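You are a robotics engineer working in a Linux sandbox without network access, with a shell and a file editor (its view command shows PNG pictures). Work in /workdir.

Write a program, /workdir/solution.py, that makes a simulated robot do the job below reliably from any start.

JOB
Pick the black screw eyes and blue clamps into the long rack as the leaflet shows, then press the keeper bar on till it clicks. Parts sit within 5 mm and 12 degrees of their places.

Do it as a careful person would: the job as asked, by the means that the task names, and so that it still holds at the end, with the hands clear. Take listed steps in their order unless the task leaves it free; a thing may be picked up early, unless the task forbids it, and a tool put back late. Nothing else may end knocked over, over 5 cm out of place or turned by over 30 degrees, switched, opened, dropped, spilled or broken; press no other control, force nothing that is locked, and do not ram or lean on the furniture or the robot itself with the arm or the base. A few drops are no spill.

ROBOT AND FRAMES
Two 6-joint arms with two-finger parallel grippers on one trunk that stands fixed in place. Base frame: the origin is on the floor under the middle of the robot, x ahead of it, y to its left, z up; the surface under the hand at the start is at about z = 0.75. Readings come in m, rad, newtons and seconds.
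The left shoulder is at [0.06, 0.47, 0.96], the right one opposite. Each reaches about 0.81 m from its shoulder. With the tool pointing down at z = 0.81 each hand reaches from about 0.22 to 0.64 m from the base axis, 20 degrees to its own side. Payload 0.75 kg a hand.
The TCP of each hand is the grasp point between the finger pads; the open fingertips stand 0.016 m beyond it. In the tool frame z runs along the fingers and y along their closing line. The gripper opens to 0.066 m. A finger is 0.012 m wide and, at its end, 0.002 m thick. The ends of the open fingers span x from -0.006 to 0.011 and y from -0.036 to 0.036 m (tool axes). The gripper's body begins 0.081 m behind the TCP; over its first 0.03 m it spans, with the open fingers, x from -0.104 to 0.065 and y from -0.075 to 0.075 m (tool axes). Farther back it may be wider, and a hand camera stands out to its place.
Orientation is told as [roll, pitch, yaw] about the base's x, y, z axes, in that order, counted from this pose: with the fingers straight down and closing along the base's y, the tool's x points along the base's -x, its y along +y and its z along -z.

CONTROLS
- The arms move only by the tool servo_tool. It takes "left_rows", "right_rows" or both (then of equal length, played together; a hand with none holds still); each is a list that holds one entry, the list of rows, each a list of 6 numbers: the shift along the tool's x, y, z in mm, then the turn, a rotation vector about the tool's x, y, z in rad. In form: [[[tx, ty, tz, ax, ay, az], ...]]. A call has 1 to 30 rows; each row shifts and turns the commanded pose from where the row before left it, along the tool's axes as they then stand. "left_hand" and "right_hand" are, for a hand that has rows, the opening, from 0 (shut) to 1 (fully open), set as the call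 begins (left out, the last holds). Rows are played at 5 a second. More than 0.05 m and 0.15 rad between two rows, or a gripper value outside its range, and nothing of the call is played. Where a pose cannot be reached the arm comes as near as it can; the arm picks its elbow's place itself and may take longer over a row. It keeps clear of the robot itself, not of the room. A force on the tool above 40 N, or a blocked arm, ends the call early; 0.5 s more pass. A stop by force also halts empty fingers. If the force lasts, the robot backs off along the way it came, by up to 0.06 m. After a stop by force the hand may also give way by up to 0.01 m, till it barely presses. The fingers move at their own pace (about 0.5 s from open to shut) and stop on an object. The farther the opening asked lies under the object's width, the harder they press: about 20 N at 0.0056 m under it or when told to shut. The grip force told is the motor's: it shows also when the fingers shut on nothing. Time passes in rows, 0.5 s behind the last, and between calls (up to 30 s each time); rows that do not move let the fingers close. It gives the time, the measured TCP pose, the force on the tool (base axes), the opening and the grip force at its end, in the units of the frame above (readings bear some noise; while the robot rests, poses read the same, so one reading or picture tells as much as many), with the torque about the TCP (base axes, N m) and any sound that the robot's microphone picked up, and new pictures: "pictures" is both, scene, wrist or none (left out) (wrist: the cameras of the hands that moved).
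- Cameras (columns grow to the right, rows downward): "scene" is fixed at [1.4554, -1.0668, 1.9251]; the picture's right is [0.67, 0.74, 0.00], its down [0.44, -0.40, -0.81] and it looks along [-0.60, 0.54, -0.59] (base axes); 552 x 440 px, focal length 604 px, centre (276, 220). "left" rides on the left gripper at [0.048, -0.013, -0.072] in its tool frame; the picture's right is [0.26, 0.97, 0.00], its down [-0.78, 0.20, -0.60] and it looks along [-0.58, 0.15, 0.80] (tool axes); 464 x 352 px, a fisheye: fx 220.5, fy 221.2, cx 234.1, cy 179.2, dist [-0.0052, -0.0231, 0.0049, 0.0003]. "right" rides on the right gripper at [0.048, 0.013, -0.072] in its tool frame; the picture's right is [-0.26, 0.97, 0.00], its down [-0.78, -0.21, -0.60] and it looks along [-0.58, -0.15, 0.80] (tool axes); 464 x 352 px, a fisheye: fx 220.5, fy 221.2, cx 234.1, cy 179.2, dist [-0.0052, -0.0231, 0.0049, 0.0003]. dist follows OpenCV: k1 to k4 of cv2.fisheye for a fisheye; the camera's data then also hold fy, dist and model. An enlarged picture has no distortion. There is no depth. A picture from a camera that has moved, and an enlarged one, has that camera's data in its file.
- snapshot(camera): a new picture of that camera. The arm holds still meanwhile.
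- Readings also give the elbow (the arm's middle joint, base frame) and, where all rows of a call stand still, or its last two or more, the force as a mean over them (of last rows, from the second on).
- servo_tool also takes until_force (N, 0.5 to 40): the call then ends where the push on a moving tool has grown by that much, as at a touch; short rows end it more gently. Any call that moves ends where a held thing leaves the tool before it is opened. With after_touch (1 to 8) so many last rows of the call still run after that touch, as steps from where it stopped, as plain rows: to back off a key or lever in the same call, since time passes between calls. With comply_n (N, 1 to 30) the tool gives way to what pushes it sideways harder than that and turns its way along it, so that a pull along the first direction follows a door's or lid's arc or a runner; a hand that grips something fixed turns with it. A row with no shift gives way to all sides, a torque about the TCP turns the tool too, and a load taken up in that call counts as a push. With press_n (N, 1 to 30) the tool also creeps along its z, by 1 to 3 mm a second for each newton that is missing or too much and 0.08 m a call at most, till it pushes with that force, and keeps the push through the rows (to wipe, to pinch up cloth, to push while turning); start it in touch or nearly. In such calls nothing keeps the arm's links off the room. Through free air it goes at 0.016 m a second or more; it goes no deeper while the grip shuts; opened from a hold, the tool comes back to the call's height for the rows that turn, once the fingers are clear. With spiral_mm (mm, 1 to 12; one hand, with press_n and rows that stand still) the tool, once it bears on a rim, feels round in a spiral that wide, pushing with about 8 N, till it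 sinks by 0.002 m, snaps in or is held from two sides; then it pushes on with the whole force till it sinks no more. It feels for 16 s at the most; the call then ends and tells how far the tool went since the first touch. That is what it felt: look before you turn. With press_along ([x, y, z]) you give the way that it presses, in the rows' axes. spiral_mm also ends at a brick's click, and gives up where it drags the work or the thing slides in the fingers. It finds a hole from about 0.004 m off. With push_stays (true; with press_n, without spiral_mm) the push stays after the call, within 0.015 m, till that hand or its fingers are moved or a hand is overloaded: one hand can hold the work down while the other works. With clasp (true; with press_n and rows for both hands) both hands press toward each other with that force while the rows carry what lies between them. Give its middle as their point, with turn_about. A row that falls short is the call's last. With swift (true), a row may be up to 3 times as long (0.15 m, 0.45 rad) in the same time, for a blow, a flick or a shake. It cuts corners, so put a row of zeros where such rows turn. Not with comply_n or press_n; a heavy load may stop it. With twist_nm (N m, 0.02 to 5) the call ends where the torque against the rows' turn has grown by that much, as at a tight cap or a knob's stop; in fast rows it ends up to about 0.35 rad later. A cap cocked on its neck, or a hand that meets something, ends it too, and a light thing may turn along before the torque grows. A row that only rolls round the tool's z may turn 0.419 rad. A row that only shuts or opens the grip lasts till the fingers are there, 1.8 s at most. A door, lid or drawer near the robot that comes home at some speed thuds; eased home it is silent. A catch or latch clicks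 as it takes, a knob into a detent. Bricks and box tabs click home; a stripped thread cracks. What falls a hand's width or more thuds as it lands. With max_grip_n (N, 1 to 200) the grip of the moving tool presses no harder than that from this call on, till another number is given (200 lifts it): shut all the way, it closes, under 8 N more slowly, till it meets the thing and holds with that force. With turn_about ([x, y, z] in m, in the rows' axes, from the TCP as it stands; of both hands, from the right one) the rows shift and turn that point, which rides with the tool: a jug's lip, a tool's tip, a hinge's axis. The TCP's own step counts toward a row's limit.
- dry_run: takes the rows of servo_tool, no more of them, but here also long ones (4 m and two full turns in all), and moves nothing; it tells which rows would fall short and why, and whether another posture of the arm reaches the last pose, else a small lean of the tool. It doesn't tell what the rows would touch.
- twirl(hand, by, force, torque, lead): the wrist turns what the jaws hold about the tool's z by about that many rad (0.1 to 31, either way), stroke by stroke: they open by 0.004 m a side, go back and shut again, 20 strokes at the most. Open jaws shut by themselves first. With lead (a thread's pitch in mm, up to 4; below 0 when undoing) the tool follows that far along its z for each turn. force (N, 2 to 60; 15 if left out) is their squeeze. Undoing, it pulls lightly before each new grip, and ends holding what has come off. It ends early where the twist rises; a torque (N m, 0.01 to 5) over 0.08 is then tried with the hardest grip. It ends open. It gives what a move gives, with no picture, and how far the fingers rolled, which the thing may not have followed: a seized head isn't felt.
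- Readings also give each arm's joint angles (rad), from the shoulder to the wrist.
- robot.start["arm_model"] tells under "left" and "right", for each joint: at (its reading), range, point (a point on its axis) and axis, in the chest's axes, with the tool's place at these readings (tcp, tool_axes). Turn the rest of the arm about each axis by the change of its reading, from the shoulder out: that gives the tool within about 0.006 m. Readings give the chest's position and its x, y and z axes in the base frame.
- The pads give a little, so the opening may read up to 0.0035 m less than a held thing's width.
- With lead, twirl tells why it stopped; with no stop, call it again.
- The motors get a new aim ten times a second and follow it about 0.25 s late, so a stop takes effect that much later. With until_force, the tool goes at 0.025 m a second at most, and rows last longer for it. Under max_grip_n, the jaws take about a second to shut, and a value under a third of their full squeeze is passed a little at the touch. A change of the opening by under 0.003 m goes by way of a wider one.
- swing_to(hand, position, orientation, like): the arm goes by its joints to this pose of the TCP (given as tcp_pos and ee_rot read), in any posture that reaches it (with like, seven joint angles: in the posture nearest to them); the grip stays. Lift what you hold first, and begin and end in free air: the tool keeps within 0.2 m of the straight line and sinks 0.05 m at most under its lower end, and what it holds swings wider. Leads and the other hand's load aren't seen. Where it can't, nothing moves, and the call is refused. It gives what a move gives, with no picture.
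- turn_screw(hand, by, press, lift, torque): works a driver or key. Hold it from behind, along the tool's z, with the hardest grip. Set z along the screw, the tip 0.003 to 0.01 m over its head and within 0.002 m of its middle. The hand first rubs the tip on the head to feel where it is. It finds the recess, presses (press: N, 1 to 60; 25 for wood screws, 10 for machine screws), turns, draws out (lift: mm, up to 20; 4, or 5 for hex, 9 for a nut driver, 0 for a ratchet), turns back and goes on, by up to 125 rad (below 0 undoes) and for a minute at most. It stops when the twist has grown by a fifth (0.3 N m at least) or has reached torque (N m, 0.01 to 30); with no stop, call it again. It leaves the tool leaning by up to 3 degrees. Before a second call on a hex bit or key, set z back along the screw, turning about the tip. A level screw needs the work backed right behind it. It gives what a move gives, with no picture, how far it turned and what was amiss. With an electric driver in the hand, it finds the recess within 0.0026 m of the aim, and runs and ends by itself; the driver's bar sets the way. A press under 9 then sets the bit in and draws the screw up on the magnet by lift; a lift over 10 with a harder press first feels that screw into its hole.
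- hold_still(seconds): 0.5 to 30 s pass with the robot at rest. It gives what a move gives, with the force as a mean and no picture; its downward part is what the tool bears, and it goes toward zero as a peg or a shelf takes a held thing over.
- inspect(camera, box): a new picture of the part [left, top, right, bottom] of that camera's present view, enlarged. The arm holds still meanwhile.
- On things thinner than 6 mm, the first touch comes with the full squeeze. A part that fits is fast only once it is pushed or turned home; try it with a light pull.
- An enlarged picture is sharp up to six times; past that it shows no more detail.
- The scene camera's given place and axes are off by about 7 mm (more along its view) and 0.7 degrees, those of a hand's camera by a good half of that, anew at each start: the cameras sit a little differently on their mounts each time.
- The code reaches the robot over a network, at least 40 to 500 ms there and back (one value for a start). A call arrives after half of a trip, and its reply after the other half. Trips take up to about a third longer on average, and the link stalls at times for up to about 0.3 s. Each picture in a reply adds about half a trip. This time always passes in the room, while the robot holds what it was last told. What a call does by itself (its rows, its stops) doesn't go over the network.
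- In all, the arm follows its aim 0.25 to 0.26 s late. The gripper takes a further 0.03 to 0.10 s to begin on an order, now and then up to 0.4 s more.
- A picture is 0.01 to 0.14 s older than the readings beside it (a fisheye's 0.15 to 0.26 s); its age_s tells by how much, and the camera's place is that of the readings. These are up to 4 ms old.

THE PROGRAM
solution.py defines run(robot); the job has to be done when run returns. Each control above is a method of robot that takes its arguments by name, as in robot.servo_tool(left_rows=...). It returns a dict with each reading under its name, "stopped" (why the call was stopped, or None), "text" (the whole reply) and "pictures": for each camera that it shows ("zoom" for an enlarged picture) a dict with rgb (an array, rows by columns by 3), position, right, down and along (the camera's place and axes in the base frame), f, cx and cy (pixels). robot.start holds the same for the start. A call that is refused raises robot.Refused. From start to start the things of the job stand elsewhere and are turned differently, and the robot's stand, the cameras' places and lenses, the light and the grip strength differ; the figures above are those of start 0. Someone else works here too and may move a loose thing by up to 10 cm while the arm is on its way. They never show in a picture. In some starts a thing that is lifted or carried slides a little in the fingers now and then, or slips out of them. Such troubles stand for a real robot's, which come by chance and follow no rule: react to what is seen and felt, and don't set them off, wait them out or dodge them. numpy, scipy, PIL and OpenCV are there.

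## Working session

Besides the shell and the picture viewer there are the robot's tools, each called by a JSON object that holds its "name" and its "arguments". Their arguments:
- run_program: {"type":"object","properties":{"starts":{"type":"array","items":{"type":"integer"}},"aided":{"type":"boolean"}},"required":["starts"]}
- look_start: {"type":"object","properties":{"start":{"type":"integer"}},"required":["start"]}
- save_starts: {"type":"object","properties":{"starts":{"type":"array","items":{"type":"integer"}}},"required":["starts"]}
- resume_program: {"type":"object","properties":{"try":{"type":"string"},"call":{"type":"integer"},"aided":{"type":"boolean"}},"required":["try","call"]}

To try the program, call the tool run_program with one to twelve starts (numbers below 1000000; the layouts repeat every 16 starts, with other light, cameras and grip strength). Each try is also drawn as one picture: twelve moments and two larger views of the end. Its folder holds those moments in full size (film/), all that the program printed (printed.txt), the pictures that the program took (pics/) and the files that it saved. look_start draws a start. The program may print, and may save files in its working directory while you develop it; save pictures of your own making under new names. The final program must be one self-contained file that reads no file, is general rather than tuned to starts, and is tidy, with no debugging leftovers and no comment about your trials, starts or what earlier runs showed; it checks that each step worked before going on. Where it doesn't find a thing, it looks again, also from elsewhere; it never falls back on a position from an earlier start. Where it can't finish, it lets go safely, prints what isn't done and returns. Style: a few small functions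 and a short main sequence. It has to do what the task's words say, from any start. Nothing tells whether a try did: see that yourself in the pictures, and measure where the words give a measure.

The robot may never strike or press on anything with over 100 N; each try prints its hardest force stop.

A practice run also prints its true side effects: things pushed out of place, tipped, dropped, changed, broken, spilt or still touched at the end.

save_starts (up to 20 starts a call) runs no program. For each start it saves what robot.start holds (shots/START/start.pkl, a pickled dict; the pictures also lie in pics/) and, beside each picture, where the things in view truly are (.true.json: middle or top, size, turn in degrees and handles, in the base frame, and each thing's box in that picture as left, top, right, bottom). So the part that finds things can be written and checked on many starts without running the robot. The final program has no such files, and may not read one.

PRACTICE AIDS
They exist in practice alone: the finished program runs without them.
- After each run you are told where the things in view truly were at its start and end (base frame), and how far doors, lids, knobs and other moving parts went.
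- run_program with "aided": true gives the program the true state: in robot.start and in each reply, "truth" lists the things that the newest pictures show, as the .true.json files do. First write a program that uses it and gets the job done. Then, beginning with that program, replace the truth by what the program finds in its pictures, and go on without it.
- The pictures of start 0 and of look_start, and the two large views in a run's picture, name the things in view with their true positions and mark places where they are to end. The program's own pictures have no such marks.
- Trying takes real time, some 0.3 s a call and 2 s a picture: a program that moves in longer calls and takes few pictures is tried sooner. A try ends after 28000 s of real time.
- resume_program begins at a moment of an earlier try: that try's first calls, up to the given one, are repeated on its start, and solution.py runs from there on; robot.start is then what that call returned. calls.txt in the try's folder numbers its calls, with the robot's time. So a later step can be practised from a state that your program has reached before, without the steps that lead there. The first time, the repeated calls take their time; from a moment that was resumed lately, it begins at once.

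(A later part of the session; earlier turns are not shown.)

View /workdir/runs/038_start210/film.png

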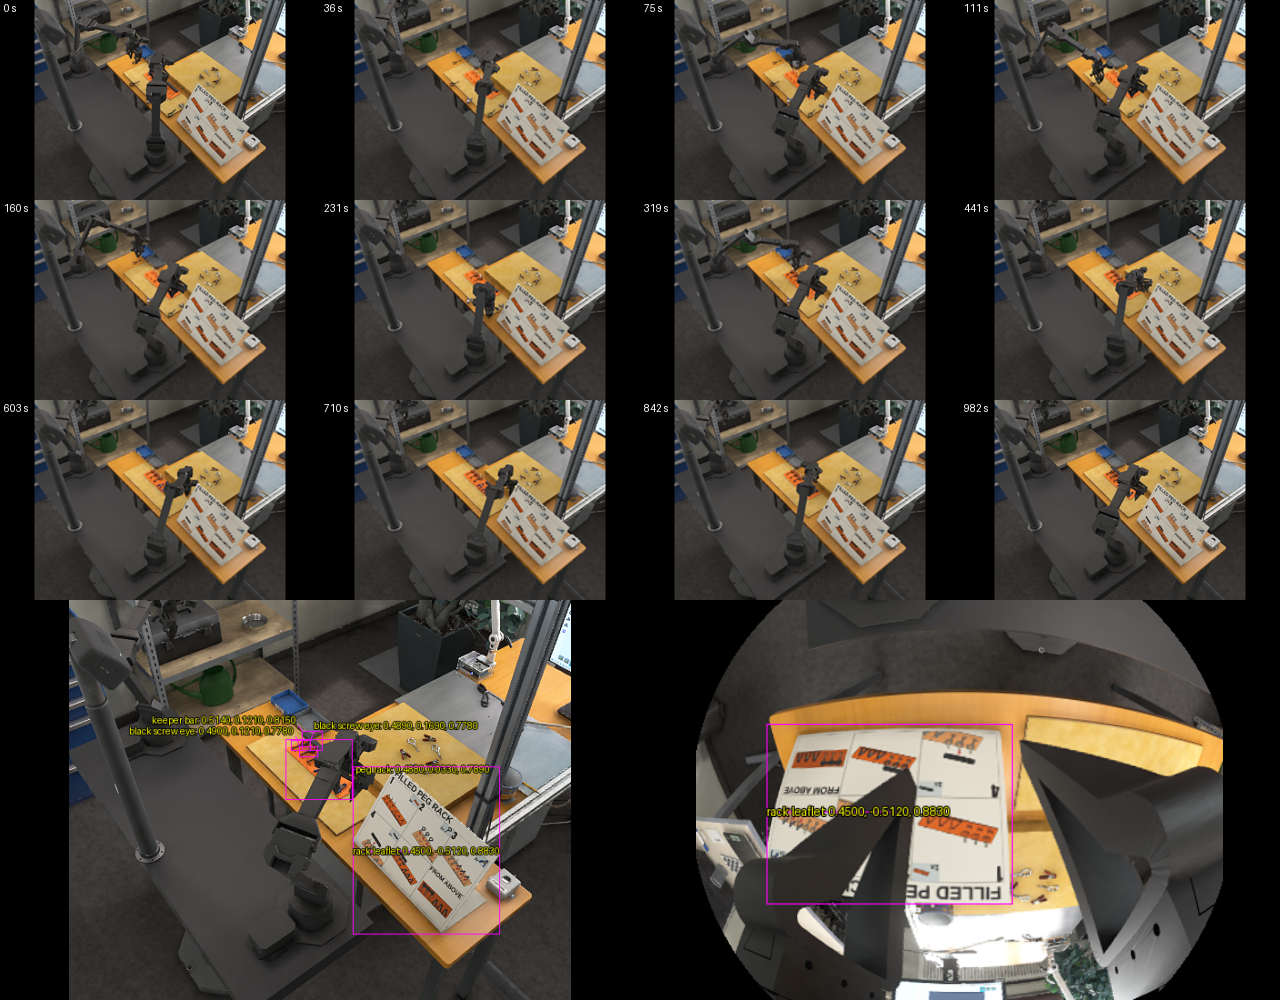

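```bash
cd /workdir && cat pics.py && for s in 200 204 210; do echo == $s; ls runs/038_start$s runs/038_start$s/film; ls runs/038_start$s/pics | grep png | tail -n 22 | tr '\n' ' '; done
```

```text
import sys,glob,os
from PIL import Image, ImageDraw
run=sys.argv[1]; rs=[tuple(map(int,a.split('-'))) for a in sys.argv[2:]]
fs=[f for f in sorted(glob.glob(f'runs/{run}/pics/*_zoom.png')) if any(r[0]<=int(os.path.basename(f)[:3])<=r[-1] for r in rs)]
cols=8 if len(fs)>18 else 6 if len(fs)>8 else 4; w=1560//cols; h=int(w*.85)
W=Image.new('RGB',(w*cols,h*-(-len(fs)//cols)))
for i,f in enumerate(fs):
    m=Image.open(f).convert('RGB'); m.thumbnail((w,h)); ImageDraw.Draw(m).text((3,3),os.path.basename(f)[:3]); W.paste(m,(w*(i%cols),h*(i//cols)))
W.save('tmp/a.png')
== 200
runs/038_start200:
calls.txt
film
film.png
pics
printed.txt
solution.py

runs/038_start200/film:
00_0s.png
01_25s.png
02_62s.png
03_93s.png
04_117s.png
05_151s.png
06_218s.png
07_276s.png
08_345s.png
09_429s.png
10_597s.png
11_683s.png
355_zoom.png 360_zoom.png 363_zoom.png 365_zoom.png 367_zoom.png 369_zoom.png 371_zoom.png 373_zoom.png 375_zoom.png 377_zoom.png 379_zoom.png 381_zoom.png 383_zoom.png 386_zoom.png 388_zoom.png 390_zoom.png 392_zoom.png 395_zoom.png 400_zoom.png 402_zoom.png 404_zoom.png 409_zoom.png == 204
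runs/038_start204:
calls.txt
film
film.png
pics
printed.txt
solution.py

runs/038_start204/film:
00_0s.png
01_22s.png
02_65s.png
03_93s.png
04_141s.png
05_184s.png
06_260s.png
07_323s.png
08_450s.png
09_557s.png
10_727s.png
11_785s.png
425_zoom.png 430_zoom.png 433_zoom.png 439_zoom.png 441_zoom.png 443_zoom.png 445_zoom.png 447_zoom.png 449_zoom.png 451_zoom.png 453_zoom.png 456_zoom.png 458_zoom.png 460_zoom.png 462_zoom.png 464_zoom.png 466_zoom.png 469_zoom.png 474_zoom.png 476_zoom.png 478_zoom.png 482_zoom.png == 210
runs/038_start210:
calls.txt
film
film.png
pics
printed.txt
solution.py

runs/038_start210/film:
00_0s.png
01_36s.png
02_75s.png
03_111s.png
04_160s.png
05_231s.png
06_319s.png
07_441s.png
08_603s.png
09_710s.png
10_842s.png
11_982s.png
571_zoom.png 578_zoom.png 580_zoom.png 584_zoom.png 586_zoom.png 589_zoom.png 591_zoom.png 593_zoom.png 595_zoom.png 597_zoom.png 599_zoom.png 601_zoom.png 603_zoom.png 606_zoom.png 608_zoom.png 612_zoom.png 615_zoom.png 618_zoom.png 623_zoom.png 625_zoom.png 627_zoom.png 636_zoom.png 
```

```bash
cd /workdir && python pics.py 038_start210 584-640 && cp tmp/a.png tmp/a210.png && python pics.py 038_start204 439-490 && cp tmp/a.png tmp/a204.png && python pics.py 038_start200 367-420 && cp tmp/a.png tmp/a200.png
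```

```text
(no output)
```

View /workdir/tmp/a210.png

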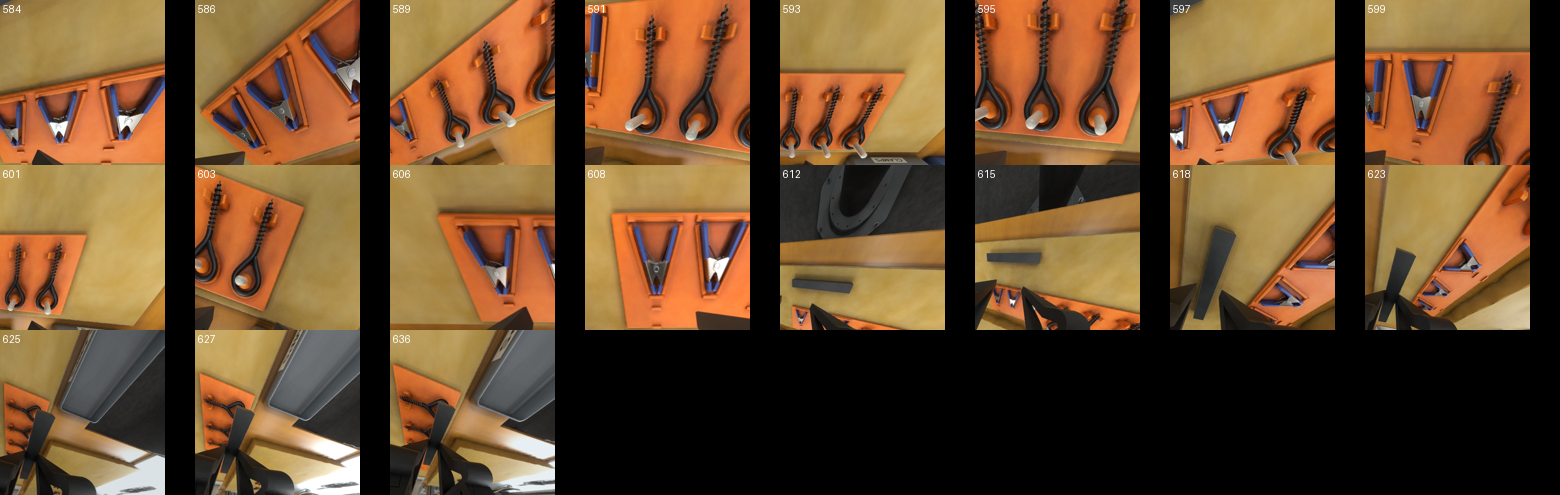

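View /workdir/tmp/a204.png

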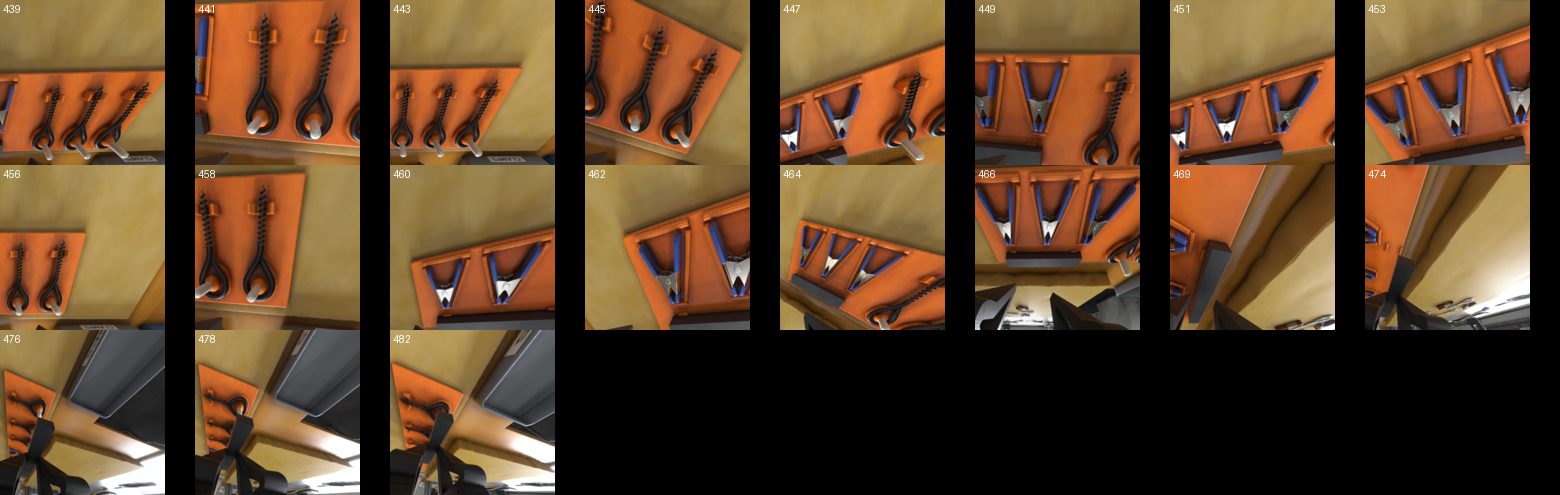

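View /workdir/tmp/a200.png

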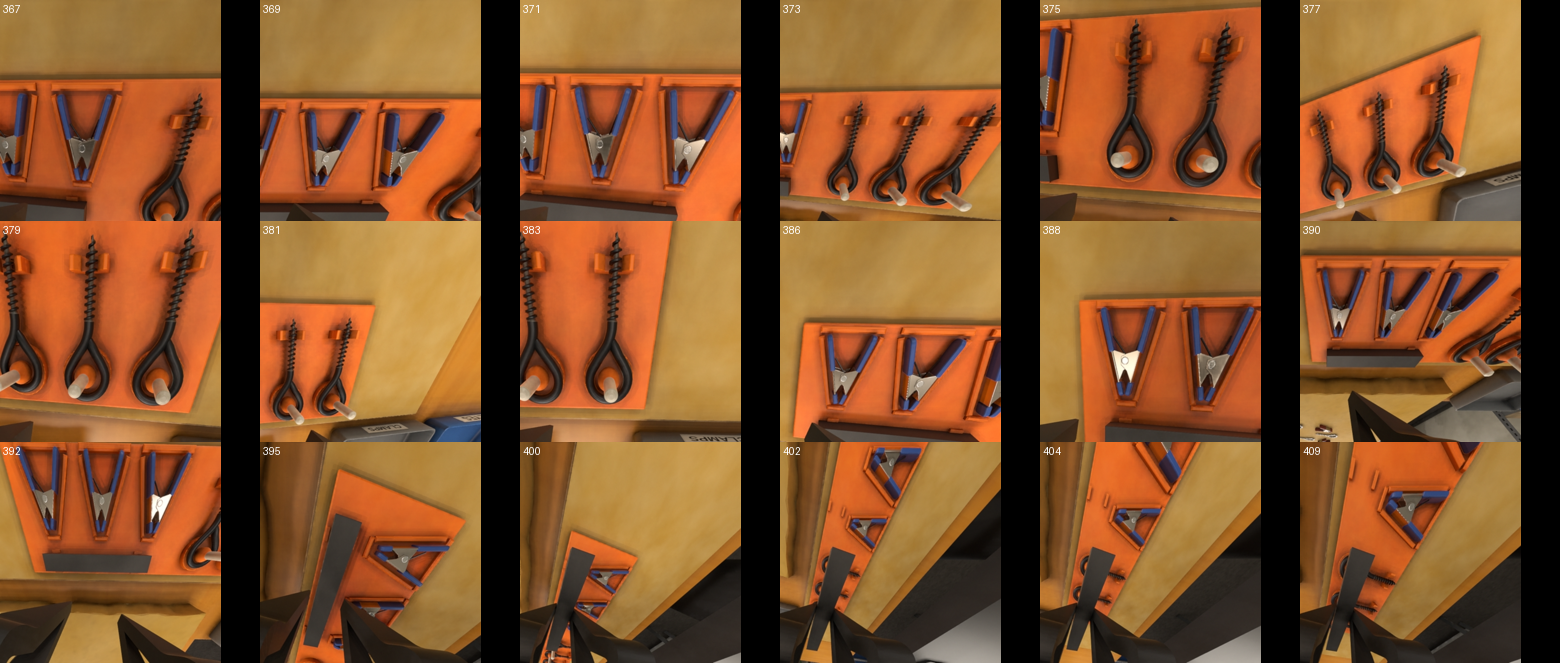

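```bash
cd /workdir && mkdir -p bak/src_038 && cp src/*.py bak/src_038/ && cp solution.py bak/solution_038.py && cmp solution.py runs/038_start200/solution.py && echo same && awk '{ if (length($0) > 120) print FILENAME": "FNR }' solution.py; grep -n "open(\|pickle\|truth\|time\.sleep" solution.py; grep -c "snap\|click" runs/038_start*/calls.txt; tail -n 8 runs/038_start200/calls.txt | cut -c1-220
```

```text
same
runs/038_start200/calls.txt:0
runs/038_start201/calls.txt:0
runs/038_start202/calls.txt:0
runs/038_start203/calls.txt:0
runs/038_start204/calls.txt:0
runs/038_start205/calls.txt:0
runs/038_start206/calls.txt:0
runs/038_start207/calls.txt:0
runs/038_start208/calls.txt:0
runs/038_start209/calls.txt:0
runs/038_start210/calls.txt:0
runs/038_start215/calls.txt:0
361 667.0 s inspect
362 669.7 s servo_tool
363 670.9 s servo_tool
364 672.8 s servo_tool
365 675.6 s servo_tool
366 676.8 s servo_tool
367 678.1 s servo_tool
368 683.3 s servo_tool
```

{"name": "run_program", "arguments": {"starts": [211,212,213,214,231,247,227,228,229,230,236,226]}}

```text
start 211: the program ran to its end; ended at 640 s after 338 calls; force stops 0; side effects: none; picture: runs/039_start211/film.png
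truly, at the start (base frame, m): peg rack middle [0.388, 0.13, 0.789], turned -90.0 degrees; black screw eye middle [0.327, 0.477, 0.753], turned 49.0 degrees; black screw eye middle [0.3, 0.339, 0.764], turned -174.0 degrees; black screw eye middle [0.229, 0.017, 0.764], turned 51.0 degrees; blue spring clamp middle [0.236, 0.168, 0.767], turned 169.0 degrees; blue spring clamp middle [0.207, 0.109, 0.752], turned 73.0 degrees; blue spring clamp middle [0.313, -0.106, 0.767], turned 30.0 degrees; keeper bar middle [0.425, 0.05, 0.775], turned -90.0 degrees; clamp lever middle [0.322, -0.12, 0.767], turned to -0.0 degrees (shut 0.0, open 27.0); test pad middle [0.34, 0.13, 0.755], turned -90.0 degrees; clamp lever middle [0.209, 0.114, 0.767], turned to -0.0 degrees (shut 0.0, open 27.0); clamp lever middle [0.238, 0.183, 0.767], turned to -0.0 degrees (shut 0.0, open 27.0); spring clamp middle [0.647, -0.01, 0.796], turned 60.0 degrees; screw eye middle [0.646, -0.117, 0.793], turned -75.0 degrees; clamp lever middle [0.662, -0.017, 0.796], turned to -0.0 degrees (shut 0.0, open 27.0); clamp tray middle [0.512, 0.36, 0.766], turned -90.0 degrees
truly, at the end (base frame, m): peg rack middle [0.388, 0.13, 0.789], turned -90.0 degrees; black screw eye middle [0.39, 0.265, 0.778], turned 179.0 degrees; black screw eye middle [0.39, 0.218, 0.778], turned 179.0 degrees; black screw eye middle [0.391, 0.17, 0.778], turned 180.0 degrees; blue spring clamp middle [0.37, 0.064, 0.773], turned 0.0 degrees; blue spring clamp middle [0.37, 0.118, 0.773], turned 0.0 degrees; blue spring clamp middle [0.371, 0.009, 0.773], turned 0.0 degrees; keeper bar middle [0.414, 0.218, 0.815], turned -90.0 degrees; rack leaflet middle [0.332, -0.433, 0.883], turned -95.0 degrees
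truly, parts that move: clamp lever turns from 0 (shut) to 27 (open) degrees: -0 at the start, -0 to -0 on the way, -0 at the end; clamp lever turns from 0 (shut) to 27 (open) degrees: -0 at the start, -0 to -0 on the way, -0 at the end; clamp lever turns from 0 (shut) to 27 (open) degrees: -0 at the start, -0 to -0 on the way, -0 at the end; clamp lever turns from 0 (shut) to 27 (open) degrees: -0 at the start, -0 to -0 on the way, -0 at the end; clamp lever turns from 0 (shut) to 27 (open) degrees: -0 at the start, -0 to -0 on the way, -0 at the end; clamp lever turns from 0 (shut) to 27 (open) degrees: -0 at the start, -0 to -0 on the way, -0 at the end; clamp lever turns from 0 (shut) to 27 (open) degrees: -0 at the start, -0 to -0 on the way, -0 at the end; clamp lever turns from 0 (shut) to 27 (open) degrees: -0 at the start, -0 to -0 on the way, -0 at the end
The rack is filled and the keeper bar is on.

start 212: the program ran to its end; ended at 630 s after 339 calls; force stops 0; side effects: none; picture: runs/039_start212/film.png
truly, at the start (base frame, m): peg rack middle [0.438, 0.08, 0.789], turned -90.0 degrees; black screw eye middle [0.26, 0.114, 0.753], turned -86.0 degrees; black screw eye middle [0.306, 0.209, 0.764], turned 31.0 degrees; black screw eye middle [0.283, -0.1, 0.764], turned 74.0 degrees; blue spring clamp middle [0.519, -0.114, 0.756], turned -101.0 degrees; blue spring clamp middle [0.334, 0.283, 0.767], turned -162.0 degrees; blue spring clamp middle [0.295, -0.188, 0.767], turned 47.0 degrees; keeper bar middle [0.474, 0.0, 0.775], turned -90.0 degrees; test pad middle [0.39, 0.08, 0.755], turned -90.0 degrees; clamp lever middle [0.308, -0.198, 0.767], turned to -0.0 degrees (shut 0.0, open 27.0); clamp lever middle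 [0.329, 0.298, 0.767], turned to -0.0 degrees (shut 0.0, open 27.0); clamp lever middle [0.505, -0.113, 0.763], turned to -0.0 degrees (shut 0.0, open 27.0); rack leaflet middle [0.373, -0.46, 0.883], turned -85.0 degrees; clamp tray middle [0.562, 0.31, 0.766], turned -90.0 degrees; screw eye middle [0.696, -0.166, 0.793], turned -74.0 degrees
truly, at the end (base frame, m): peg rack middle [0.437, 0.08, 0.789], turned -90.0 degrees; black screw eye middle [0.438, 0.122, 0.778], turned 180.0 degrees; black screw eye middle [0.438, 0.216, 0.778], turned 180.0 degrees; black screw eye middle [0.436, 0.168, 0.778], turned 180.0 degrees; blue spring clamp middle [0.42, 0.012, 0.773], turned 1.0 degrees; blue spring clamp middle [0.42, 0.068, 0.773], turned 0.0 degrees; blue spring clamp middle [0.421, -0.042, 0.773], turned 0.0 degrees; keeper bar middle [0.462, 0.168, 0.815], turned -89.0 degrees; rack leaflet middle [0.373, -0.46, 0.883], turned -85.0 degrees
truly, parts that move: clamp lever turns from 0 (shut) to 27 (open) degrees: -0 at the start, -0 to -0 on the way, -0 at the end; clamp lever turns from 0 (shut) to 27 (open) degrees: -0 at the start, -0 to -0 on the way, -0 at the end; clamp lever turns from 0 (shut) to 27 (open) degrees: -0 at the start, -0 to -0 on the way, -0 at the end; clamp lever turns from 0 (shut) to 27 (open) degrees: -0 at the start, -0 to -0 on the way, -0 at the end; clamp lever turns from 0 (shut) to 27 (open) degrees: -0 at the start, -0 to -0 on the way, -0 at the end; clamp lever turns from 0 (shut) to 27 (open) degrees: -0 at the start, -0 to -0 on the way, -0 at the end; clamp lever turns from 0 (shut) to 27 (open) degrees: -0 at the start, -0 to -0 on the way, -0 at the end; clamp lever turns from 0 (shut) to 27 (open) degrees: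 -0 at the start, -0 to -0 on the way, -0 at the end
The rack is filled and the keeper bar is on.

start 213: the program ran to its end; ended at 625 s after 337 calls; force stops 0; side effects: none; picture: runs/039_start213/film.png
truly, at the start (base frame, m): peg rack middle [0.427, 0.17, 0.789], turned -88.0 degrees; black screw eye middle [0.31, 0.431, 0.764], turned 106.0 degrees; black screw eye middle [0.301, 0.307, 0.764], turned -67.0 degrees; black screw eye middle [0.281, 0.059, 0.764], turned -47.0 degrees; blue spring clamp middle [0.412, -0.03, 0.767], turned 22.0 degrees; blue spring clamp middle [0.292, -0.043, 0.767], turned 5.0 degrees; blue spring clamp middle [0.343, -0.098, 0.767], turned 150.0 degrees; keeper bar middle [0.465, 0.091, 0.775], turned -88.0 degrees; clamp lever middle [0.35, -0.083, 0.767], turned to -0.0 degrees (shut 0.0, open 27.0); clamp lever middle [0.294, -0.059, 0.767], turned to -0.0 degrees (shut 0.0, open 27.0); clamp lever middle [0.418, -0.045, 0.767], turned to -0.0 degrees (shut 0.0, open 27.0); test pad middle [0.379, 0.169, 0.755], turned -88.0 degrees; clamp tray middle [0.562, 0.41, 0.766], turned -90.0 degrees; rack leaflet middle [0.373, -0.385, 0.883], turned -91.0 degrees; screw eye middle [0.696, -0.066, 0.793], turned -74.0 degrees; spring clamp middle [0.697, 0.041, 0.796], turned 60.0 degrees
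truly, at the end (base frame, m): peg rack middle [0.424, 0.172, 0.789], turned -89.0 degrees; black screw eye middle [0.422, 0.307, 0.778], turned -179.0 degrees; black screw eye middle [0.425, 0.26, 0.778], turned -179.0 degrees; black screw eye middle [0.425, 0.212, 0.778], turned -180.0 degrees; blue spring clamp middle [0.408, 0.157, 0.773], turned 1.0 degrees; blue spring clamp middle [0.408, 0.104, 0.773], turned 1.0 degrees; blue spring clamp middle [0.411, 0.049, 0.773], turned 1.0 degrees; keeper bar middle [0.448, 0.26, 0.815], turned 92.0 degrees; rack leaflet middle [0.373, -0.385, 0.883], turned -91.0 degrees
truly, parts that move: clamp lever turns from 0 (shut) to 27 (open) degrees: -0 at the start, -0 to -0 on the way, -0 at the end; clamp lever turns from 0 (shut) to 27 (open) degrees: -0 at the start, -0 to -0 on the way, -0 at the end; clamp lever turns from 0 (shut) to 27 (open) degrees: -0 at the start, -0 to -0 on the way, -0 at the end; clamp lever turns from 0 (shut) to 27 (open) degrees: -0 at the start, -0 to -0 on the way, -0 at the end; clamp lever turns from 0 (shut) to 27 (open) degrees: -0 at the start, -0 to -0 on the way, -0 at the end; clamp lever turns from 0 (shut) to 27 (open) degrees: -0 at the start, -0 to -0 on the way, -0 at the end; clamp lever turns from 0 (shut) to 27 (open) degrees: -0 at the start, -0 to -0 on the way, -0 at the end; clamp lever turns from 0 (shut) to 27 (open) degrees: -0 at the start, -0 to -0 on the way, -0 at the end
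The rack is filled and the keeper bar is on.

start 214: the program ran to its end; ended at 896 s after 522 calls; force stops 0; side effects: none; picture: runs/039_start214/film.png
truly, at the start (base frame, m): peg rack middle [0.488, 0.03, 0.789], turned -90.0 degrees; black screw eye middle [0.481, 0.258, 0.764], turned -15.0 degrees; black screw eye middle [0.33, 0.217, 0.764], turned 22.0 degrees; black screw eye middle [0.333, -0.092, 0.765], turned 27.0 degrees; blue spring clamp middle [0.35, 0.011, 0.767], turned 15.0 degrees; blue spring clamp middle [0.44, 0.39, 0.756], turned 41.0 degrees; blue spring clamp middle [0.513, -0.22, 0.767], turned 119.0 degrees; keeper bar middle [0.524, -0.05, 0.775], turned -90.0 degrees; clamp lever middle [0.355, -0.004, 0.767], turned to -0.0 degrees (shut 0.0, open 27.0); test pad middle [0.44, 0.03, 0.755], turned -90.0 degrees; clamp lever middle [0.526, -0.211, 0.767], turned to -0.0 degrees (shut 0.0, open 27.0); clamp lever middle [0.451, 0.379, 0.756], turned to -0.0 degrees (shut 0.0, open 27.0); rack leaflet middle [0.446, -0.495, 0.883], turned -92.0 degrees
truly, at the end (base frame, m): peg rack middle [0.484, 0.03, 0.789], turned -89.0 degrees; black screw eye middle [0.484, 0.165, 0.778], turned -180.0 degrees; black screw eye middle [0.484, 0.118, 0.778], turned 180.0 degrees; black screw eye middle [0.485, 0.071, 0.778], turned 180.0 degrees; blue spring clamp middle [0.467, -0.038, 0.773], turned 1.0 degrees; blue spring clamp middle [0.467, 0.017, 0.773], turned 1.0 degrees; blue spring clamp middle [0.468, -0.092, 0.773], turned 0.0 degrees; keeper bar middle [0.509, 0.118, 0.815], turned -89.0 degrees; rack leaflet middle [0.446, -0.495, 0.883], turned -92.0 degrees
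truly, parts that move: clamp lever turns from 0 (shut) to 27 (open) degrees: -0 at the start, -0 to -0 on the way, -0 at the end; clamp lever turns from 0 (shut) to 27 (open) degrees: -0 at the start, -0 to -0 on the way, -0 at the end; clamp lever turns from 0 (shut) to 27 (open) degrees: -0 at the start, -0 to -0 on the way, -0 at the end; clamp lever turns from 0 (shut) to 27 (open) degrees: -0 at the start, -0 to -0 on the way, -0 at the end; clamp lever turns from 0 (shut) to 27 (open) degrees: -0 at the start, -0 to -0 on the way, -0 at the end; clamp lever turns from 0 (shut) to 27 (open) degrees: -0 at the start, -0 to -0 on the way, -0 at the end; clamp lever turns from 0 (shut) to 27 (open) degrees: -0 at the start, -0 to -0 on the way, -0 at the end; clamp lever turns from 0 (shut) to 27 (open) degrees: -0 at the start, -0 to -0 on the way, -0 at the end
Setback: a keeper bar has moved.
The rack is filled and the keeper bar is on.

start 231: the program ran to its end; ended at 778 s after 416 calls; force stops 0; side effects: none; picture: runs/039_start231/film.png
truly, at the start (base frame, m): peg rack middle [0.448, -0.074, 0.789], turned -87.0 degrees; black screw eye middle [0.384, 0.273, 0.759], turned 155.0 degrees; black screw eye middle [0.295, 0.161, 0.764], turned -100.0 degrees; black screw eye middle [0.332, -0.089, 0.764], turned 75.0 degrees; blue spring clamp middle [0.342, -0.289, 0.767], turned -79.0 degrees; blue spring clamp middle [0.268, 0.047, 0.768], turned -96.0 degrees; blue spring clamp middle [0.275, -0.138, 0.764], turned -79.0 degrees; keeper bar middle [0.523, -0.133, 0.758], turned -93.0 degrees; clamp lever middle [0.269, 0.05, 0.752], turned to -0.0 degrees (shut 0.0, open 27.0); test pad middle [0.39, -0.02, 0.755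], turned -90.0 degrees; clamp lever middle [0.262, -0.14, 0.756], turned to -0.0 degrees (shut 0.0, open 27.0); clamp lever middle [0.327, -0.293, 0.767], turned to -0.0 degrees (shut 0.0, open 27.0); clamp tray middle [0.562, 0.21, 0.766], turned -90.0 degrees; rack leaflet middle [0.399, -0.563, 0.883], turned -92.0 degrees; eye tray middle [0.562, 0.365, 0.766], turned -90.0 degrees; spring clamp middle [0.697, -0.16, 0.796], turned 60.0 degrees
truly, at the end (base frame, m): peg rack middle [0.448, -0.073, 0.789], turned -87.0 degrees; black screw eye middle [0.442, 0.061, 0.778], turned -178.0 degrees; black screw eye middle [0.444, 0.015, 0.778], turned -178.0 degrees; black screw eye middle [0.448, -0.031, 0.778], turned -177.0 degrees; blue spring clamp middle [0.436, -0.196, 0.773], turned 5.0 degrees; blue spring clamp middle [0.435, -0.141, 0.773], turned 3.0 degrees; blue spring clamp middle [0.431, -0.09, 0.773], turned 3.0 degrees; keeper bar middle [0.469, 0.016, 0.815], turned -87.0 degrees; rack leaflet middle [0.399, -0.563, 0.883], turned -92.0 degrees; clamp lever middle [0.438, -0.211, 0.773], turned to -0.0 degrees (shut 0.0, open 27.0)
truly, parts that move: clamp lever turns from 0 (shut) to 27 (open) degrees: -0 at the start, -0 to -0 on the way, -0 at the end; clamp lever turns from 0 (shut) to 27 (open) degrees: -0 at the start, -0 to -0 on the way, -0 at the end; clamp lever turns from 0 (shut) to 27 (open) degrees: -0 at the start, -0 to -0 on the way, -0 at the end; clamp lever turns from 0 (shut) to 27 (open) degrees: -0 at the start, -0 to -0 on the way, -0 at the end; clamp lever turns from 0 (shut) to 27 (open) degrees: -0 at the start, -0 to -0 on the way, -0 at the end; clamp lever turns from 0 (shut) to 27 (open) degrees: -0 at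 the start, -0 to -0 on the way, -0 at the end; clamp lever turns from 0 (shut) to 27 (open) degrees: -0 at the start, -0 to -0 on the way, -0 at the end; clamp lever turns from 0 (shut) to 27 (open) degrees: -0 at the start, -0 to -0 on the way, -0 at the end
The rack is filled and the keeper bar is on.

start 247: the program ran to its end; ended at 751 s after 430 calls; force stops 0; side effects: none; picture: runs/039_start247/film.png
truly, at the start (base frame, m): peg rack middle [0.448, -0.074, 0.789], turned -87.0 degrees; black screw eye middle [0.384, 0.273, 0.759], turned 155.0 degrees; black screw eye middle [0.295, 0.161, 0.764], turned -100.0 degrees; black screw eye middle [0.332, -0.089, 0.764], turned 75.0 degrees; blue spring clamp middle [0.342, -0.289, 0.767], turned -79.0 degrees; blue spring clamp middle [0.268, 0.047, 0.768], turned -96.0 degrees; blue spring clamp middle [0.275, -0.138, 0.764], turned -79.0 degrees; keeper bar middle [0.523, -0.133, 0.758], turned -93.0 degrees; clamp lever middle [0.269, 0.05, 0.752], turned to -0.0 degrees (shut 0.0, open 27.0); test pad middle [0.39, -0.02, 0.755], turned -90.0 degrees; clamp lever middle [0.327, -0.293, 0.767], turned to -0.0 degrees (shut 0.0, open 27.0); clamp tray middle [0.562, 0.21, 0.766], turned -90.0 degrees; clamp lever middle [0.262, -0.14, 0.756], turned to -0.0 degrees (shut 0.0, open 27.0); rack leaflet middle [0.399, -0.563, 0.883], turned -92.0 degrees; eye tray middle [0.562, 0.365, 0.766], turned -90.0 degrees
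truly, at the end (base frame, m): peg rack middle [0.447, -0.074, 0.789], turned -87.0 degrees; black screw eye middle [0.442, 0.015, 0.778], turned -178.0 degrees; black screw eye middle [0.444, 0.061, 0.778], turned -178.0 degrees; black screw eye middle [0.445, -0.033, 0.778], turned -177.0 degrees; blue spring clamp middle [0.437, -0.196, 0.773], turned 3.0 degrees; blue spring clamp middle [0.433, -0.142, 0.773], turned 3.0 degrees; blue spring clamp middle [0.431, -0.088, 0.773], turned 2.0 degrees; keeper bar middle [0.469, 0.015, 0.815], turned -87.0 degrees; rack leaflet middle [0.399, -0.563, 0.883], turned -92.0 degrees; clamp lever middle [0.438, -0.211, 0.773], turned to -0.0 degrees (shut 0.0, open 27.0)
truly, parts that move: clamp lever turns from 0 (shut) to 27 (open) degrees: -0 at the start, -0 to -0 on the way, -0 at the end; clamp lever turns from 0 (shut) to 27 (open) degrees: -0 at the start, -0 to -0 on the way, -0 at the end; clamp lever turns from 0 (shut) to 27 (open) degrees: -0 at the start, -0 to -0 on the way, -0 at the end; clamp lever turns from 0 (shut) to 27 (open) degrees: -0 at the start, -0 to -0 on the way, -0 at the end; clamp lever turns from 0 (shut) to 27 (open) degrees: -0 at the start, -0 to -0 on the way, -0 at the end; clamp lever turns from 0 (shut) to 27 (open) degrees: -0 at the start, -0 to -0 on the way, -0 at the end; clamp lever turns from 0 (shut) to 27 (open) degrees: -0 at the start, -0 to -0 on the way, -0 at the end; clamp lever turns from 0 (shut) to 27 (open) degrees: -0 at the start, -0 to -0 on the way, -0 at the end
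The rack is filled and the keeper bar is on.

start 227: the program ran to its end; ended at 814 s after 420 calls; force stops 0; side effects: none; picture: runs/039_start227/film.png
truly, at the start (base frame, m): peg rack middle [0.388, 0.13, 0.789], turned -90.0 degrees; black screw eye middle [0.327, 0.477, 0.753], turned 49.0 degrees; black screw eye middle [0.3, 0.339, 0.764], turned -174.0 degrees; black screw eye middle [0.229, 0.017, 0.764], turned 51.0 degrees; blue spring clamp middle [0.236, 0.168, 0.767], turned 169.0 degrees; blue spring clamp middle [0.207, 0.109, 0.752], turned 73.0 degrees; blue spring clamp middle [0.313, -0.106, 0.767], turned 30.0 degrees; keeper bar middle [0.425, 0.05, 0.775], turned -90.0 degrees; clamp lever middle [0.322, -0.12, 0.767], turned to -0.0 degrees (shut 0.0, open 27.0); test pad middle [0.34, 0.13, 0.755], turned -90.0 degrees; clamp lever middle [0.209, 0.114, 0.767], turned to -0.0 degrees (shut 0.0, open 27.0); clamp lever middle [0.238, 0.183, 0.767], turned to -0.0 degrees (shut 0.0, open 27.0); spring clamp middle [0.647, -0.01, 0.796], turned 60.0 degrees; screw eye middle [0.646, -0.117, 0.793], turned -75.0 degrees; clamp lever middle [0.662, -0.017, 0.796], turned to -0.0 degrees (shut 0.0, open 27.0); clamp tray middle [0.512, 0.36, 0.766], turned -90.0 degrees
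truly, at the end (base frame, m): peg rack middle [0.387, 0.129, 0.789], turned -90.0 degrees; black screw eye middle [0.387, 0.264, 0.778], turned 179.0 degrees; black screw eye middle [0.389, 0.17, 0.778], turned -180.0 degrees; black screw eye middle [0.389, 0.217, 0.778], turned -179.0 degrees; blue spring clamp middle [0.369, 0.117, 0.773], turned 0.0 degrees; blue spring clamp middle [0.369, 0.005, 0.773], turned 0.0 degrees; blue spring clamp middle [0.37, 0.062, 0.773], turned 0.0 degrees; keeper bar middle [0.413, 0.217, 0.815], turned -90.0 degrees; rack leaflet middle [0.332, -0.433, 0.883], turned -95.0 degrees
truly, parts that move: clamp lever turns from 0 (shut) to 27 (open) degrees: -0 at the start, -0 to -0 on the way, -0 at the end; clamp lever turns from 0 (shut) to 27 (open) degrees: -0 at the start, -0 to -0 on the way, -0 at the end; clamp lever turns from 0 (shut) to 27 (open) degrees: -0 at the start, -0 to -0 on the way, -0 at the end; clamp lever turns from 0 (shut) to 27 (open) degrees: -0 at the start, -0 to -0 on the way, -0 at the end; clamp lever turns from 0 (shut) to 27 (open) degrees: -0 at the start, -0 to -0 on the way, -0 at the end; clamp lever turns from 0 (shut) to 27 (open) degrees: -0 at the start, -0 to -0 on the way, -0 at the end; clamp lever turns from 0 (shut) to 27 (open) degrees: -0 at the start, -0 to -0 on the way, -0 at the end; clamp lever turns from 0 (shut) to 27 (open) degrees: -0 at the start, -0 to -0 on the way, -0 at the end
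Setback: the black screw eye is not in the fingers.
The rack is filled and the keeper bar is on.

start 228: the program ran to its end; ended at 591 s after 353 calls; force stops 0; side effects: none; picture: runs/039_start228/film.png
truly, at the start (base frame, m): peg rack middle [0.438, 0.08, 0.789], turned -90.0 degrees; black screw eye middle [0.26, 0.114, 0.753], turned -86.0 degrees; black screw eye middle [0.306, 0.209, 0.764], turned 31.0 degrees; black screw eye middle [0.283, -0.1, 0.764], turned 74.0 degrees; blue spring clamp middle [0.519, -0.114, 0.756], turned -101.0 degrees; blue spring clamp middle [0.334, 0.283, 0.767], turned -162.0 degrees; blue spring clamp middle [0.295, -0.188, 0.767], turned 47.0 degrees; keeper bar middle [0.474, 0.0, 0.775], turned -90.0 degrees; clamp lever middle [0.308, -0.198, 0.767], turned to -0.0 degrees (shut 0.0, open 27.0); clamp lever middle [0.505, -0.113, 0.763], turned to -0.0 degrees (shut 0.0, open 27.0); clamp lever middle [0.329, 0.298, 0.767], turned to -0.0 degrees (shut 0.0, open 27.0); test pad middle [0.39, 0.08, 0.755], turned -90.0 degrees; clamp tray middle [0.562, 0.31, 0.766], turned -90.0 degrees; rack leaflet middle [0.372, -0.46, 0.883], turned -85.0 degrees; screw eye middle [0.696, -0.167, 0.793], turned -75.0 degrees; spring clamp middle [0.698, -0.06, 0.796], turned 60.0 degrees
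truly, at the end (base frame, m): peg rack middle [0.438, 0.08, 0.789], turned -90.0 degrees; black screw eye middle [0.44, 0.121, 0.778], turned 179.0 degrees; black screw eye middle [0.439, 0.216, 0.778], turned 180.0 degrees; black screw eye middle [0.438, 0.169, 0.778], turned 179.0 degrees; blue spring clamp middle [0.422, 0.014, 0.773], turned 1.0 degrees; blue spring clamp middle [0.421, 0.068, 0.773], turned 0.0 degrees; blue spring clamp middle [0.42, -0.043, 0.773], turned 0.0 degrees; keeper bar middle [0.464, 0.168, 0.815], turned -90.0 degrees; rack leaflet middle [0.372, -0.46, 0.883], turned -85.0 degrees
truly, parts that move: clamp lever turns from 0 (shut) to 27 (open) degrees: -0 at the start, -0 to -0 on the way, -0 at the end; clamp lever turns from 0 (shut) to 27 (open) degrees: -0 at the start, -0 to -0 on the way, -0 at the end; clamp lever turns from 0 (shut) to 27 (open) degrees: -0 at the start, -0 to -0 on the way, -0 at the end; clamp lever turns from 0 (shut) to 27 (open) degrees: -0 at the start, -0 to -0 on the way, -0 at the end; clamp lever turns from 0 (shut) to 27 (open) degrees: -0 at the start, -0 to -0 on the way, -0 at the end; clamp lever turns from 0 (shut) to 27 (open) degrees: -0 at the start, -0 to -0 on the way, -0 at the end; clamp lever turns from 0 (shut) to 27 (open) degrees: -0 at the start, -0 to -0 on the way, -0 at the end; clamp lever turns from 0 (shut) to 27 (open) degrees: -0 at the start, -0 to -0 on the way, -0 at the end
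The rack is filled and the keeper bar is on.

start 229: the program ran to its end; ended at 751 s after 476 calls; force stops 1, the hardest at 40 N; side effects: none; picture: runs/039_start229/film.png
truly, at the start (base frame, m): peg rack middle [0.427, 0.17, 0.789], turned -88.0 degrees; black screw eye middle [0.31, 0.431, 0.764], turned 106.0 degrees; black screw eye middle [0.301, 0.307, 0.764], turned -67.0 degrees; black screw eye middle [0.282, 0.059, 0.764], turned -47.0 degrees; blue spring clamp middle [0.412, -0.031, 0.767], turned 22.0 degrees; blue spring clamp middle [0.292, -0.043, 0.767], turned 5.0 degrees; blue spring clamp middle [0.343, -0.098, 0.767], turned 150.0 degrees; keeper bar middle [0.465, 0.091, 0.775], turned -88.0 degrees; clamp lever middle [0.35, -0.083, 0.767], turned to -0.0 degrees (shut 0.0, open 27.0); clamp lever middle [0.294, -0.059, 0.767], turned to -0.0 degrees (shut 0.0, open 27.0); clamp lever middle [0.418, -0.045, 0.767], turned to -0.0 degrees (shut 0.0, open 27.0); test pad middle [0.379, 0.169, 0.755], turned -88.0 degrees; rack leaflet middle [0.373, -0.385, 0.883], turned -91.0 degrees; clamp tray middle [0.562, 0.41, 0.766], turned -90.0 degrees; screw eye middle [0.696, -0.067, 0.793], turned -75.0 degrees; spring clamp middle [0.697, 0.04, 0.796], turned 60.0 degrees
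truly, at the end (base frame, m): peg rack middle [0.422, 0.168, 0.789], turned -88.0 degrees; black screw eye middle [0.42, 0.303, 0.778], turned -177.0 degrees; black screw eye middle [0.42, 0.257, 0.778], turned -178.0 degrees; black screw eye middle [0.422, 0.209, 0.778], turned -177.0 degrees; blue spring clamp middle [0.404, 0.154, 0.773], turned 3.0 degrees; blue spring clamp middle [0.408, 0.047, 0.773], turned 2.0 degrees; blue spring clamp middle [0.407, 0.1, 0.773], turned 3.0 degrees; keeper bar middle [0.444, 0.257, 0.815], turned -87.0 degrees; rack leaflet middle [0.373, -0.385, 0.883], turned -91.0 degrees
truly, parts that move: clamp lever turns from 0 (shut) to 27 (open) degrees: -0 at the start, -0 to -0 on the way, -0 at the end; clamp lever turns from 0 (shut) to 27 (open) degrees: -0 at the start, -0 to -0 on the way, -0 at the end; clamp lever turns from 0 (shut) to 27 (open) degrees: -0 at the start, -0 to -0 on the way, -0 at the end; clamp lever turns from 0 (shut) to 27 (open) degrees: -0 at the start, -0 to -0 on the way, -0 at the end; clamp lever turns from 0 (shut) to 27 (open) degrees: -0 at the start, -0 to -0 on the way, -0 at the end; clamp lever turns from 0 (shut) to 27 (open) degrees: -0 at the start, -0 to -0 on the way, -0 at the end; clamp lever turns from 0 (shut) to 27 (open) degrees: -0 at the start, -0 to -0 on the way, -0 at the end; clamp lever turns from 0 (shut) to 27 (open) degrees: -0 at the start, -0 to -0 on the way, -0 at the end
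Setback: a black screw eye is no longer where it was.
Setback: the black screw eye is not in the fingers.
The rack is filled and the keeper bar is on.

start 230: the program ran to its end; ended at 898 s after 428 calls; force stops 0; side effects: none; picture: runs/039_start230/film.png
truly, at the start (base frame, m): peg rack middle [0.488, 0.03, 0.789], turned -90.0 degrees; black screw eye middle [0.481, 0.258, 0.764], turned -15.0 degrees; black screw eye middle [0.33, 0.217, 0.764], turned 22.0 degrees; black screw eye middle [0.333, -0.091, 0.765], turned 27.0 degrees; blue spring clamp middle [0.35, 0.011, 0.767], turned 15.0 degrees; blue spring clamp middle [0.44, 0.39, 0.756], turned 41.0 degrees; blue spring clamp middle [0.513, -0.22, 0.767], turned 119.0 degrees; keeper bar middle [0.525, -0.05, 0.775], turned -90.0 degrees; test pad middle [0.44, 0.03, 0.755], turned -90.0 degrees; clamp lever middle [0.355, -0.004, 0.767], turned to -0.0 degrees (shut 0.0, open 27.0); clamp lever middle [0.451, 0.379, 0.756], turned to -0.0 degrees (shut 0.0, open 27.0); clamp tray middle [0.612, 0.26, 0.766], turned -90.0 degrees; clamp lever middle [0.527, -0.211, 0.767], turned to -0.0 degrees (shut 0.0, open 27.0); eye tray middle [0.612, 0.415, 0.766], turned -90.0 degrees; rack leaflet middle [0.446, -0.495, 0.883], turned -92.0 degrees
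truly, at the end (base frame, m): peg rack middle [0.488, 0.03, 0.789], turned -89.0 degrees; black screw eye middle [0.488, 0.166, 0.778], turned -180.0 degrees; black screw eye middle [0.489, 0.118, 0.778], turned 180.0 degrees; black screw eye middle [0.487, 0.073, 0.778], turned -179.0 degrees; blue spring clamp middle [0.47, -0.038, 0.773], turned 1.0 degrees; blue spring clamp middle [0.471, 0.017, 0.773], turned 0.0 degrees; blue spring clamp middle [0.471, -0.091, 0.773], turned 0.0 degrees; keeper bar middle [0.513, 0.119, 0.815], turned -89.0 degrees; rack leaflet middle [0.446, -0.495, 0.883], turned -92.0 degrees
truly, parts that move: clamp lever turns from 0 (shut) to 27 (open) degrees: -0 at the start, -0 to -0 on the way, -0 at the end; clamp lever turns from 0 (shut) to 27 (open) degrees: -0 at the start, -0 to -0 on the way, -0 at the end; clamp lever turns from 0 (shut) to 27 (open) degrees: -0 at the start, -0 to -0 on the way, -0 at the end; clamp lever turns from 0 (shut) to 27 (open) degrees: -0 at the start, -0 to -0 on the way, -0 at the end; clamp lever turns from 0 (shut) to 27 (open) degrees: -0 at the start, -0 to -0 on the way, -0 at the end; clamp lever turns from 0 (shut) to 27 (open) degrees: -0 at the start, -0 to -0 on the way, -0 at the end; clamp lever turns from 0 (shut) to 27 (open) degrees: -0 at the start, -0 to -0 on the way, -0 at the end; clamp lever turns from 0 (shut) to 27 (open) degrees: -0 at the start, -0 to -0 on the way, -0 at the end
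The rack is filled and the keeper bar is on.

start 236: the program ran to its end; ended at 745 s after 438 calls; force stops 0; side effects: none; picture: runs/039_start236/film.png
truly, at the start (base frame, m): peg rack middle [0.538, 0.13, 0.789], turned -90.0 degrees; black screw eye middle [0.414, 0.116, 0.764], turned -21.0 degrees; black screw eye middle [0.391, 0.301, 0.764], turned -98.0 degrees; black screw eye middle [0.488, -0.146, 0.764], turned -176.0 degrees; blue spring clamp middle [0.366, -0.098, 0.752], turned 103.0 degrees; blue spring clamp middle [0.395, 0.394, 0.767], turned 7.0 degrees; blue spring clamp middle [0.513, -0.085, 0.767], turned -100.0 degrees; keeper bar middle [0.575, 0.05, 0.775], turned -90.0 degrees; clamp lever middle [0.365, -0.093, 0.767], turned to -0.0 degrees (shut 0.0, open 27.0); clamp lever middle [0.398, 0.379, 0.767], turned to -0.0 degrees (shut 0.0, open 27.0); test pad middle [0.49, 0.13, 0.755], turned -90.0 degrees; clamp lever middle [0.498, -0.083, 0.767], turned to -0.0 degrees (shut 0.0, open 27.0); clamp tray middle [0.662, 0.36, 0.766], turned -90.0 degrees
truly, at the end (base frame, m): peg rack middle [0.538, 0.131, 0.789], turned -89.0 degrees; black screw eye middle [0.538, 0.172, 0.778], turned 179.0 degrees; black screw eye middle [0.539, 0.219, 0.778], turned 179.0 degrees; black screw eye middle [0.536, 0.267, 0.778], turned -180.0 degrees; blue spring clamp middle [0.521, 0.119, 0.773], turned 1.0 degrees; blue spring clamp middle [0.522, 0.064, 0.773], turned 2.0 degrees; keeper bar middle [0.563, 0.219, 0.815], turned -89.0 degrees; rack leaflet middle [0.497, -0.423, 0.883], turned -99.0 degrees
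truly, parts that move: clamp lever turns from 0 (shut) to 27 (open) degrees: -0 at the start, -0 to -0 on the way, -0 at the end; clamp lever turns from 0 (shut) to 27 (open) degrees: -0 at the start, -0 to -0 on the way, -0 at the end; clamp lever turns from 0 (shut) to 27 (open) degrees: -0 at the start, -0 to -0 on the way, -0 at the end; clamp lever turns from 0 (shut) to 27 (open) degrees: -0 at the start, -0 to -0 on the way, -0 at the end; clamp lever turns from 0 (shut) to 27 (open) degrees: -0 at the start, -0 to -0 on the way, -0 at the end; clamp lever turns from 0 (shut) to 27 (open) degrees: -0 at the start, -0 to -0 on the way, -0 at the end; clamp lever turns from 0 (shut) to 27 (open) degrees: -0 at the start, -0 to -0 on the way, -0 at the end; clamp lever turns from 0 (shut) to 27 (open) degrees: -0 at the start, -0 to -0 on the way, -0 at the end
Setback: the fingers do not get past a black screw eye.
The rack is filled and the keeper bar is on.

start 226: the program ran to its end; ended at 760 s after 431 calls; force stops 0; side effects: none; picture: runs/039_start226/film.png
truly, at the start (base frame, m): peg rack middle [0.488, 0.03, 0.789], turned -90.0 degrees; black screw eye middle [0.496, 0.362, 0.753], turned -5.0 degrees; black screw eye middle [0.333, 0.153, 0.766], turned -24.0 degrees; black screw eye middle [0.375, -0.237, 0.764], turned 16.0 degrees; blue spring clamp middle [0.474, -0.24, 0.767], turned -102.0 degrees; blue spring clamp middle [0.32, -0.058, 0.764], turned -150.0 degrees; blue spring clamp middle [0.533, -0.224, 0.767], turned 67.0 degrees; keeper bar middle [0.525, -0.05, 0.775], turned -90.0 degrees; test pad middle [0.44, 0.03, 0.755], turned -90.0 degrees; clamp lever middle [0.312, -0.044, 0.762], turned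 to -0.0 degrees (shut 0.0, open 27.0); clamp lever middle [0.459, -0.238, 0.767], turned to -0.0 degrees (shut 0.0, open 27.0); clamp tray middle [0.612, 0.26, 0.766], turned -90.0 degrees; clamp lever middle [0.548, -0.23, 0.767], turned to -0.0 degrees (shut 0.0, open 27.0); rack leaflet middle [0.45, -0.512, 0.883], turned -92.0 degrees
truly, at the end (base frame, m): peg rack middle [0.488, 0.032, 0.789], turned -90.0 degrees; black screw eye middle [0.489, 0.121, 0.778], turned 179.0 degrees; black screw eye middle [0.489, 0.074, 0.778], turned 179.0 degrees; black screw eye middle [0.488, 0.168, 0.778], turned 179.0 degrees; blue spring clamp middle [0.47, -0.036, 0.773], turned 0.0 degrees; blue spring clamp middle [0.471, 0.02, 0.773], turned 0.0 degrees; blue spring clamp middle [0.469, -0.091, 0.773], turned 0.0 degrees; keeper bar middle [0.513, 0.12, 0.815], turned -90.0 degrees; rack leaflet middle [0.45, -0.512, 0.883], turned -92.0 degrees
truly, parts that move: clamp lever turns from 0 (shut) to 27 (open) degrees: -0 at the start, -0 to -0 on the way, -0 at the end; clamp lever turns from 0 (shut) to 27 (open) degrees: -0 at the start, -0 to -0 on the way, -0 at the end; clamp lever turns from 0 (shut) to 27 (open) degrees: -0 at the start, -0 to -0 on the way, -0 at the end; clamp lever turns from 0 (shut) to 27 (open) degrees: -0 at the start, -0 to -0 on the way, -0 at the end; clamp lever turns from 0 (shut) to 27 (open) degrees: -0 at the start, -0 to -0 on the way, -0 at the end; clamp lever turns from 0 (shut) to 27 (open) degrees: -0 at the start, -0 to -0 on the way, -0 at the end; clamp lever turns from 0 (shut) to 27 (open) degrees: -0 at the start, -0 to -0 on the way, -0 at the end; clamp lever turns from 0 (shut) to 27 (open) degrees: -0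 at the start, -0 to -0 on the way, -0 at the end
The rack is filled and the keeper bar is on.
```

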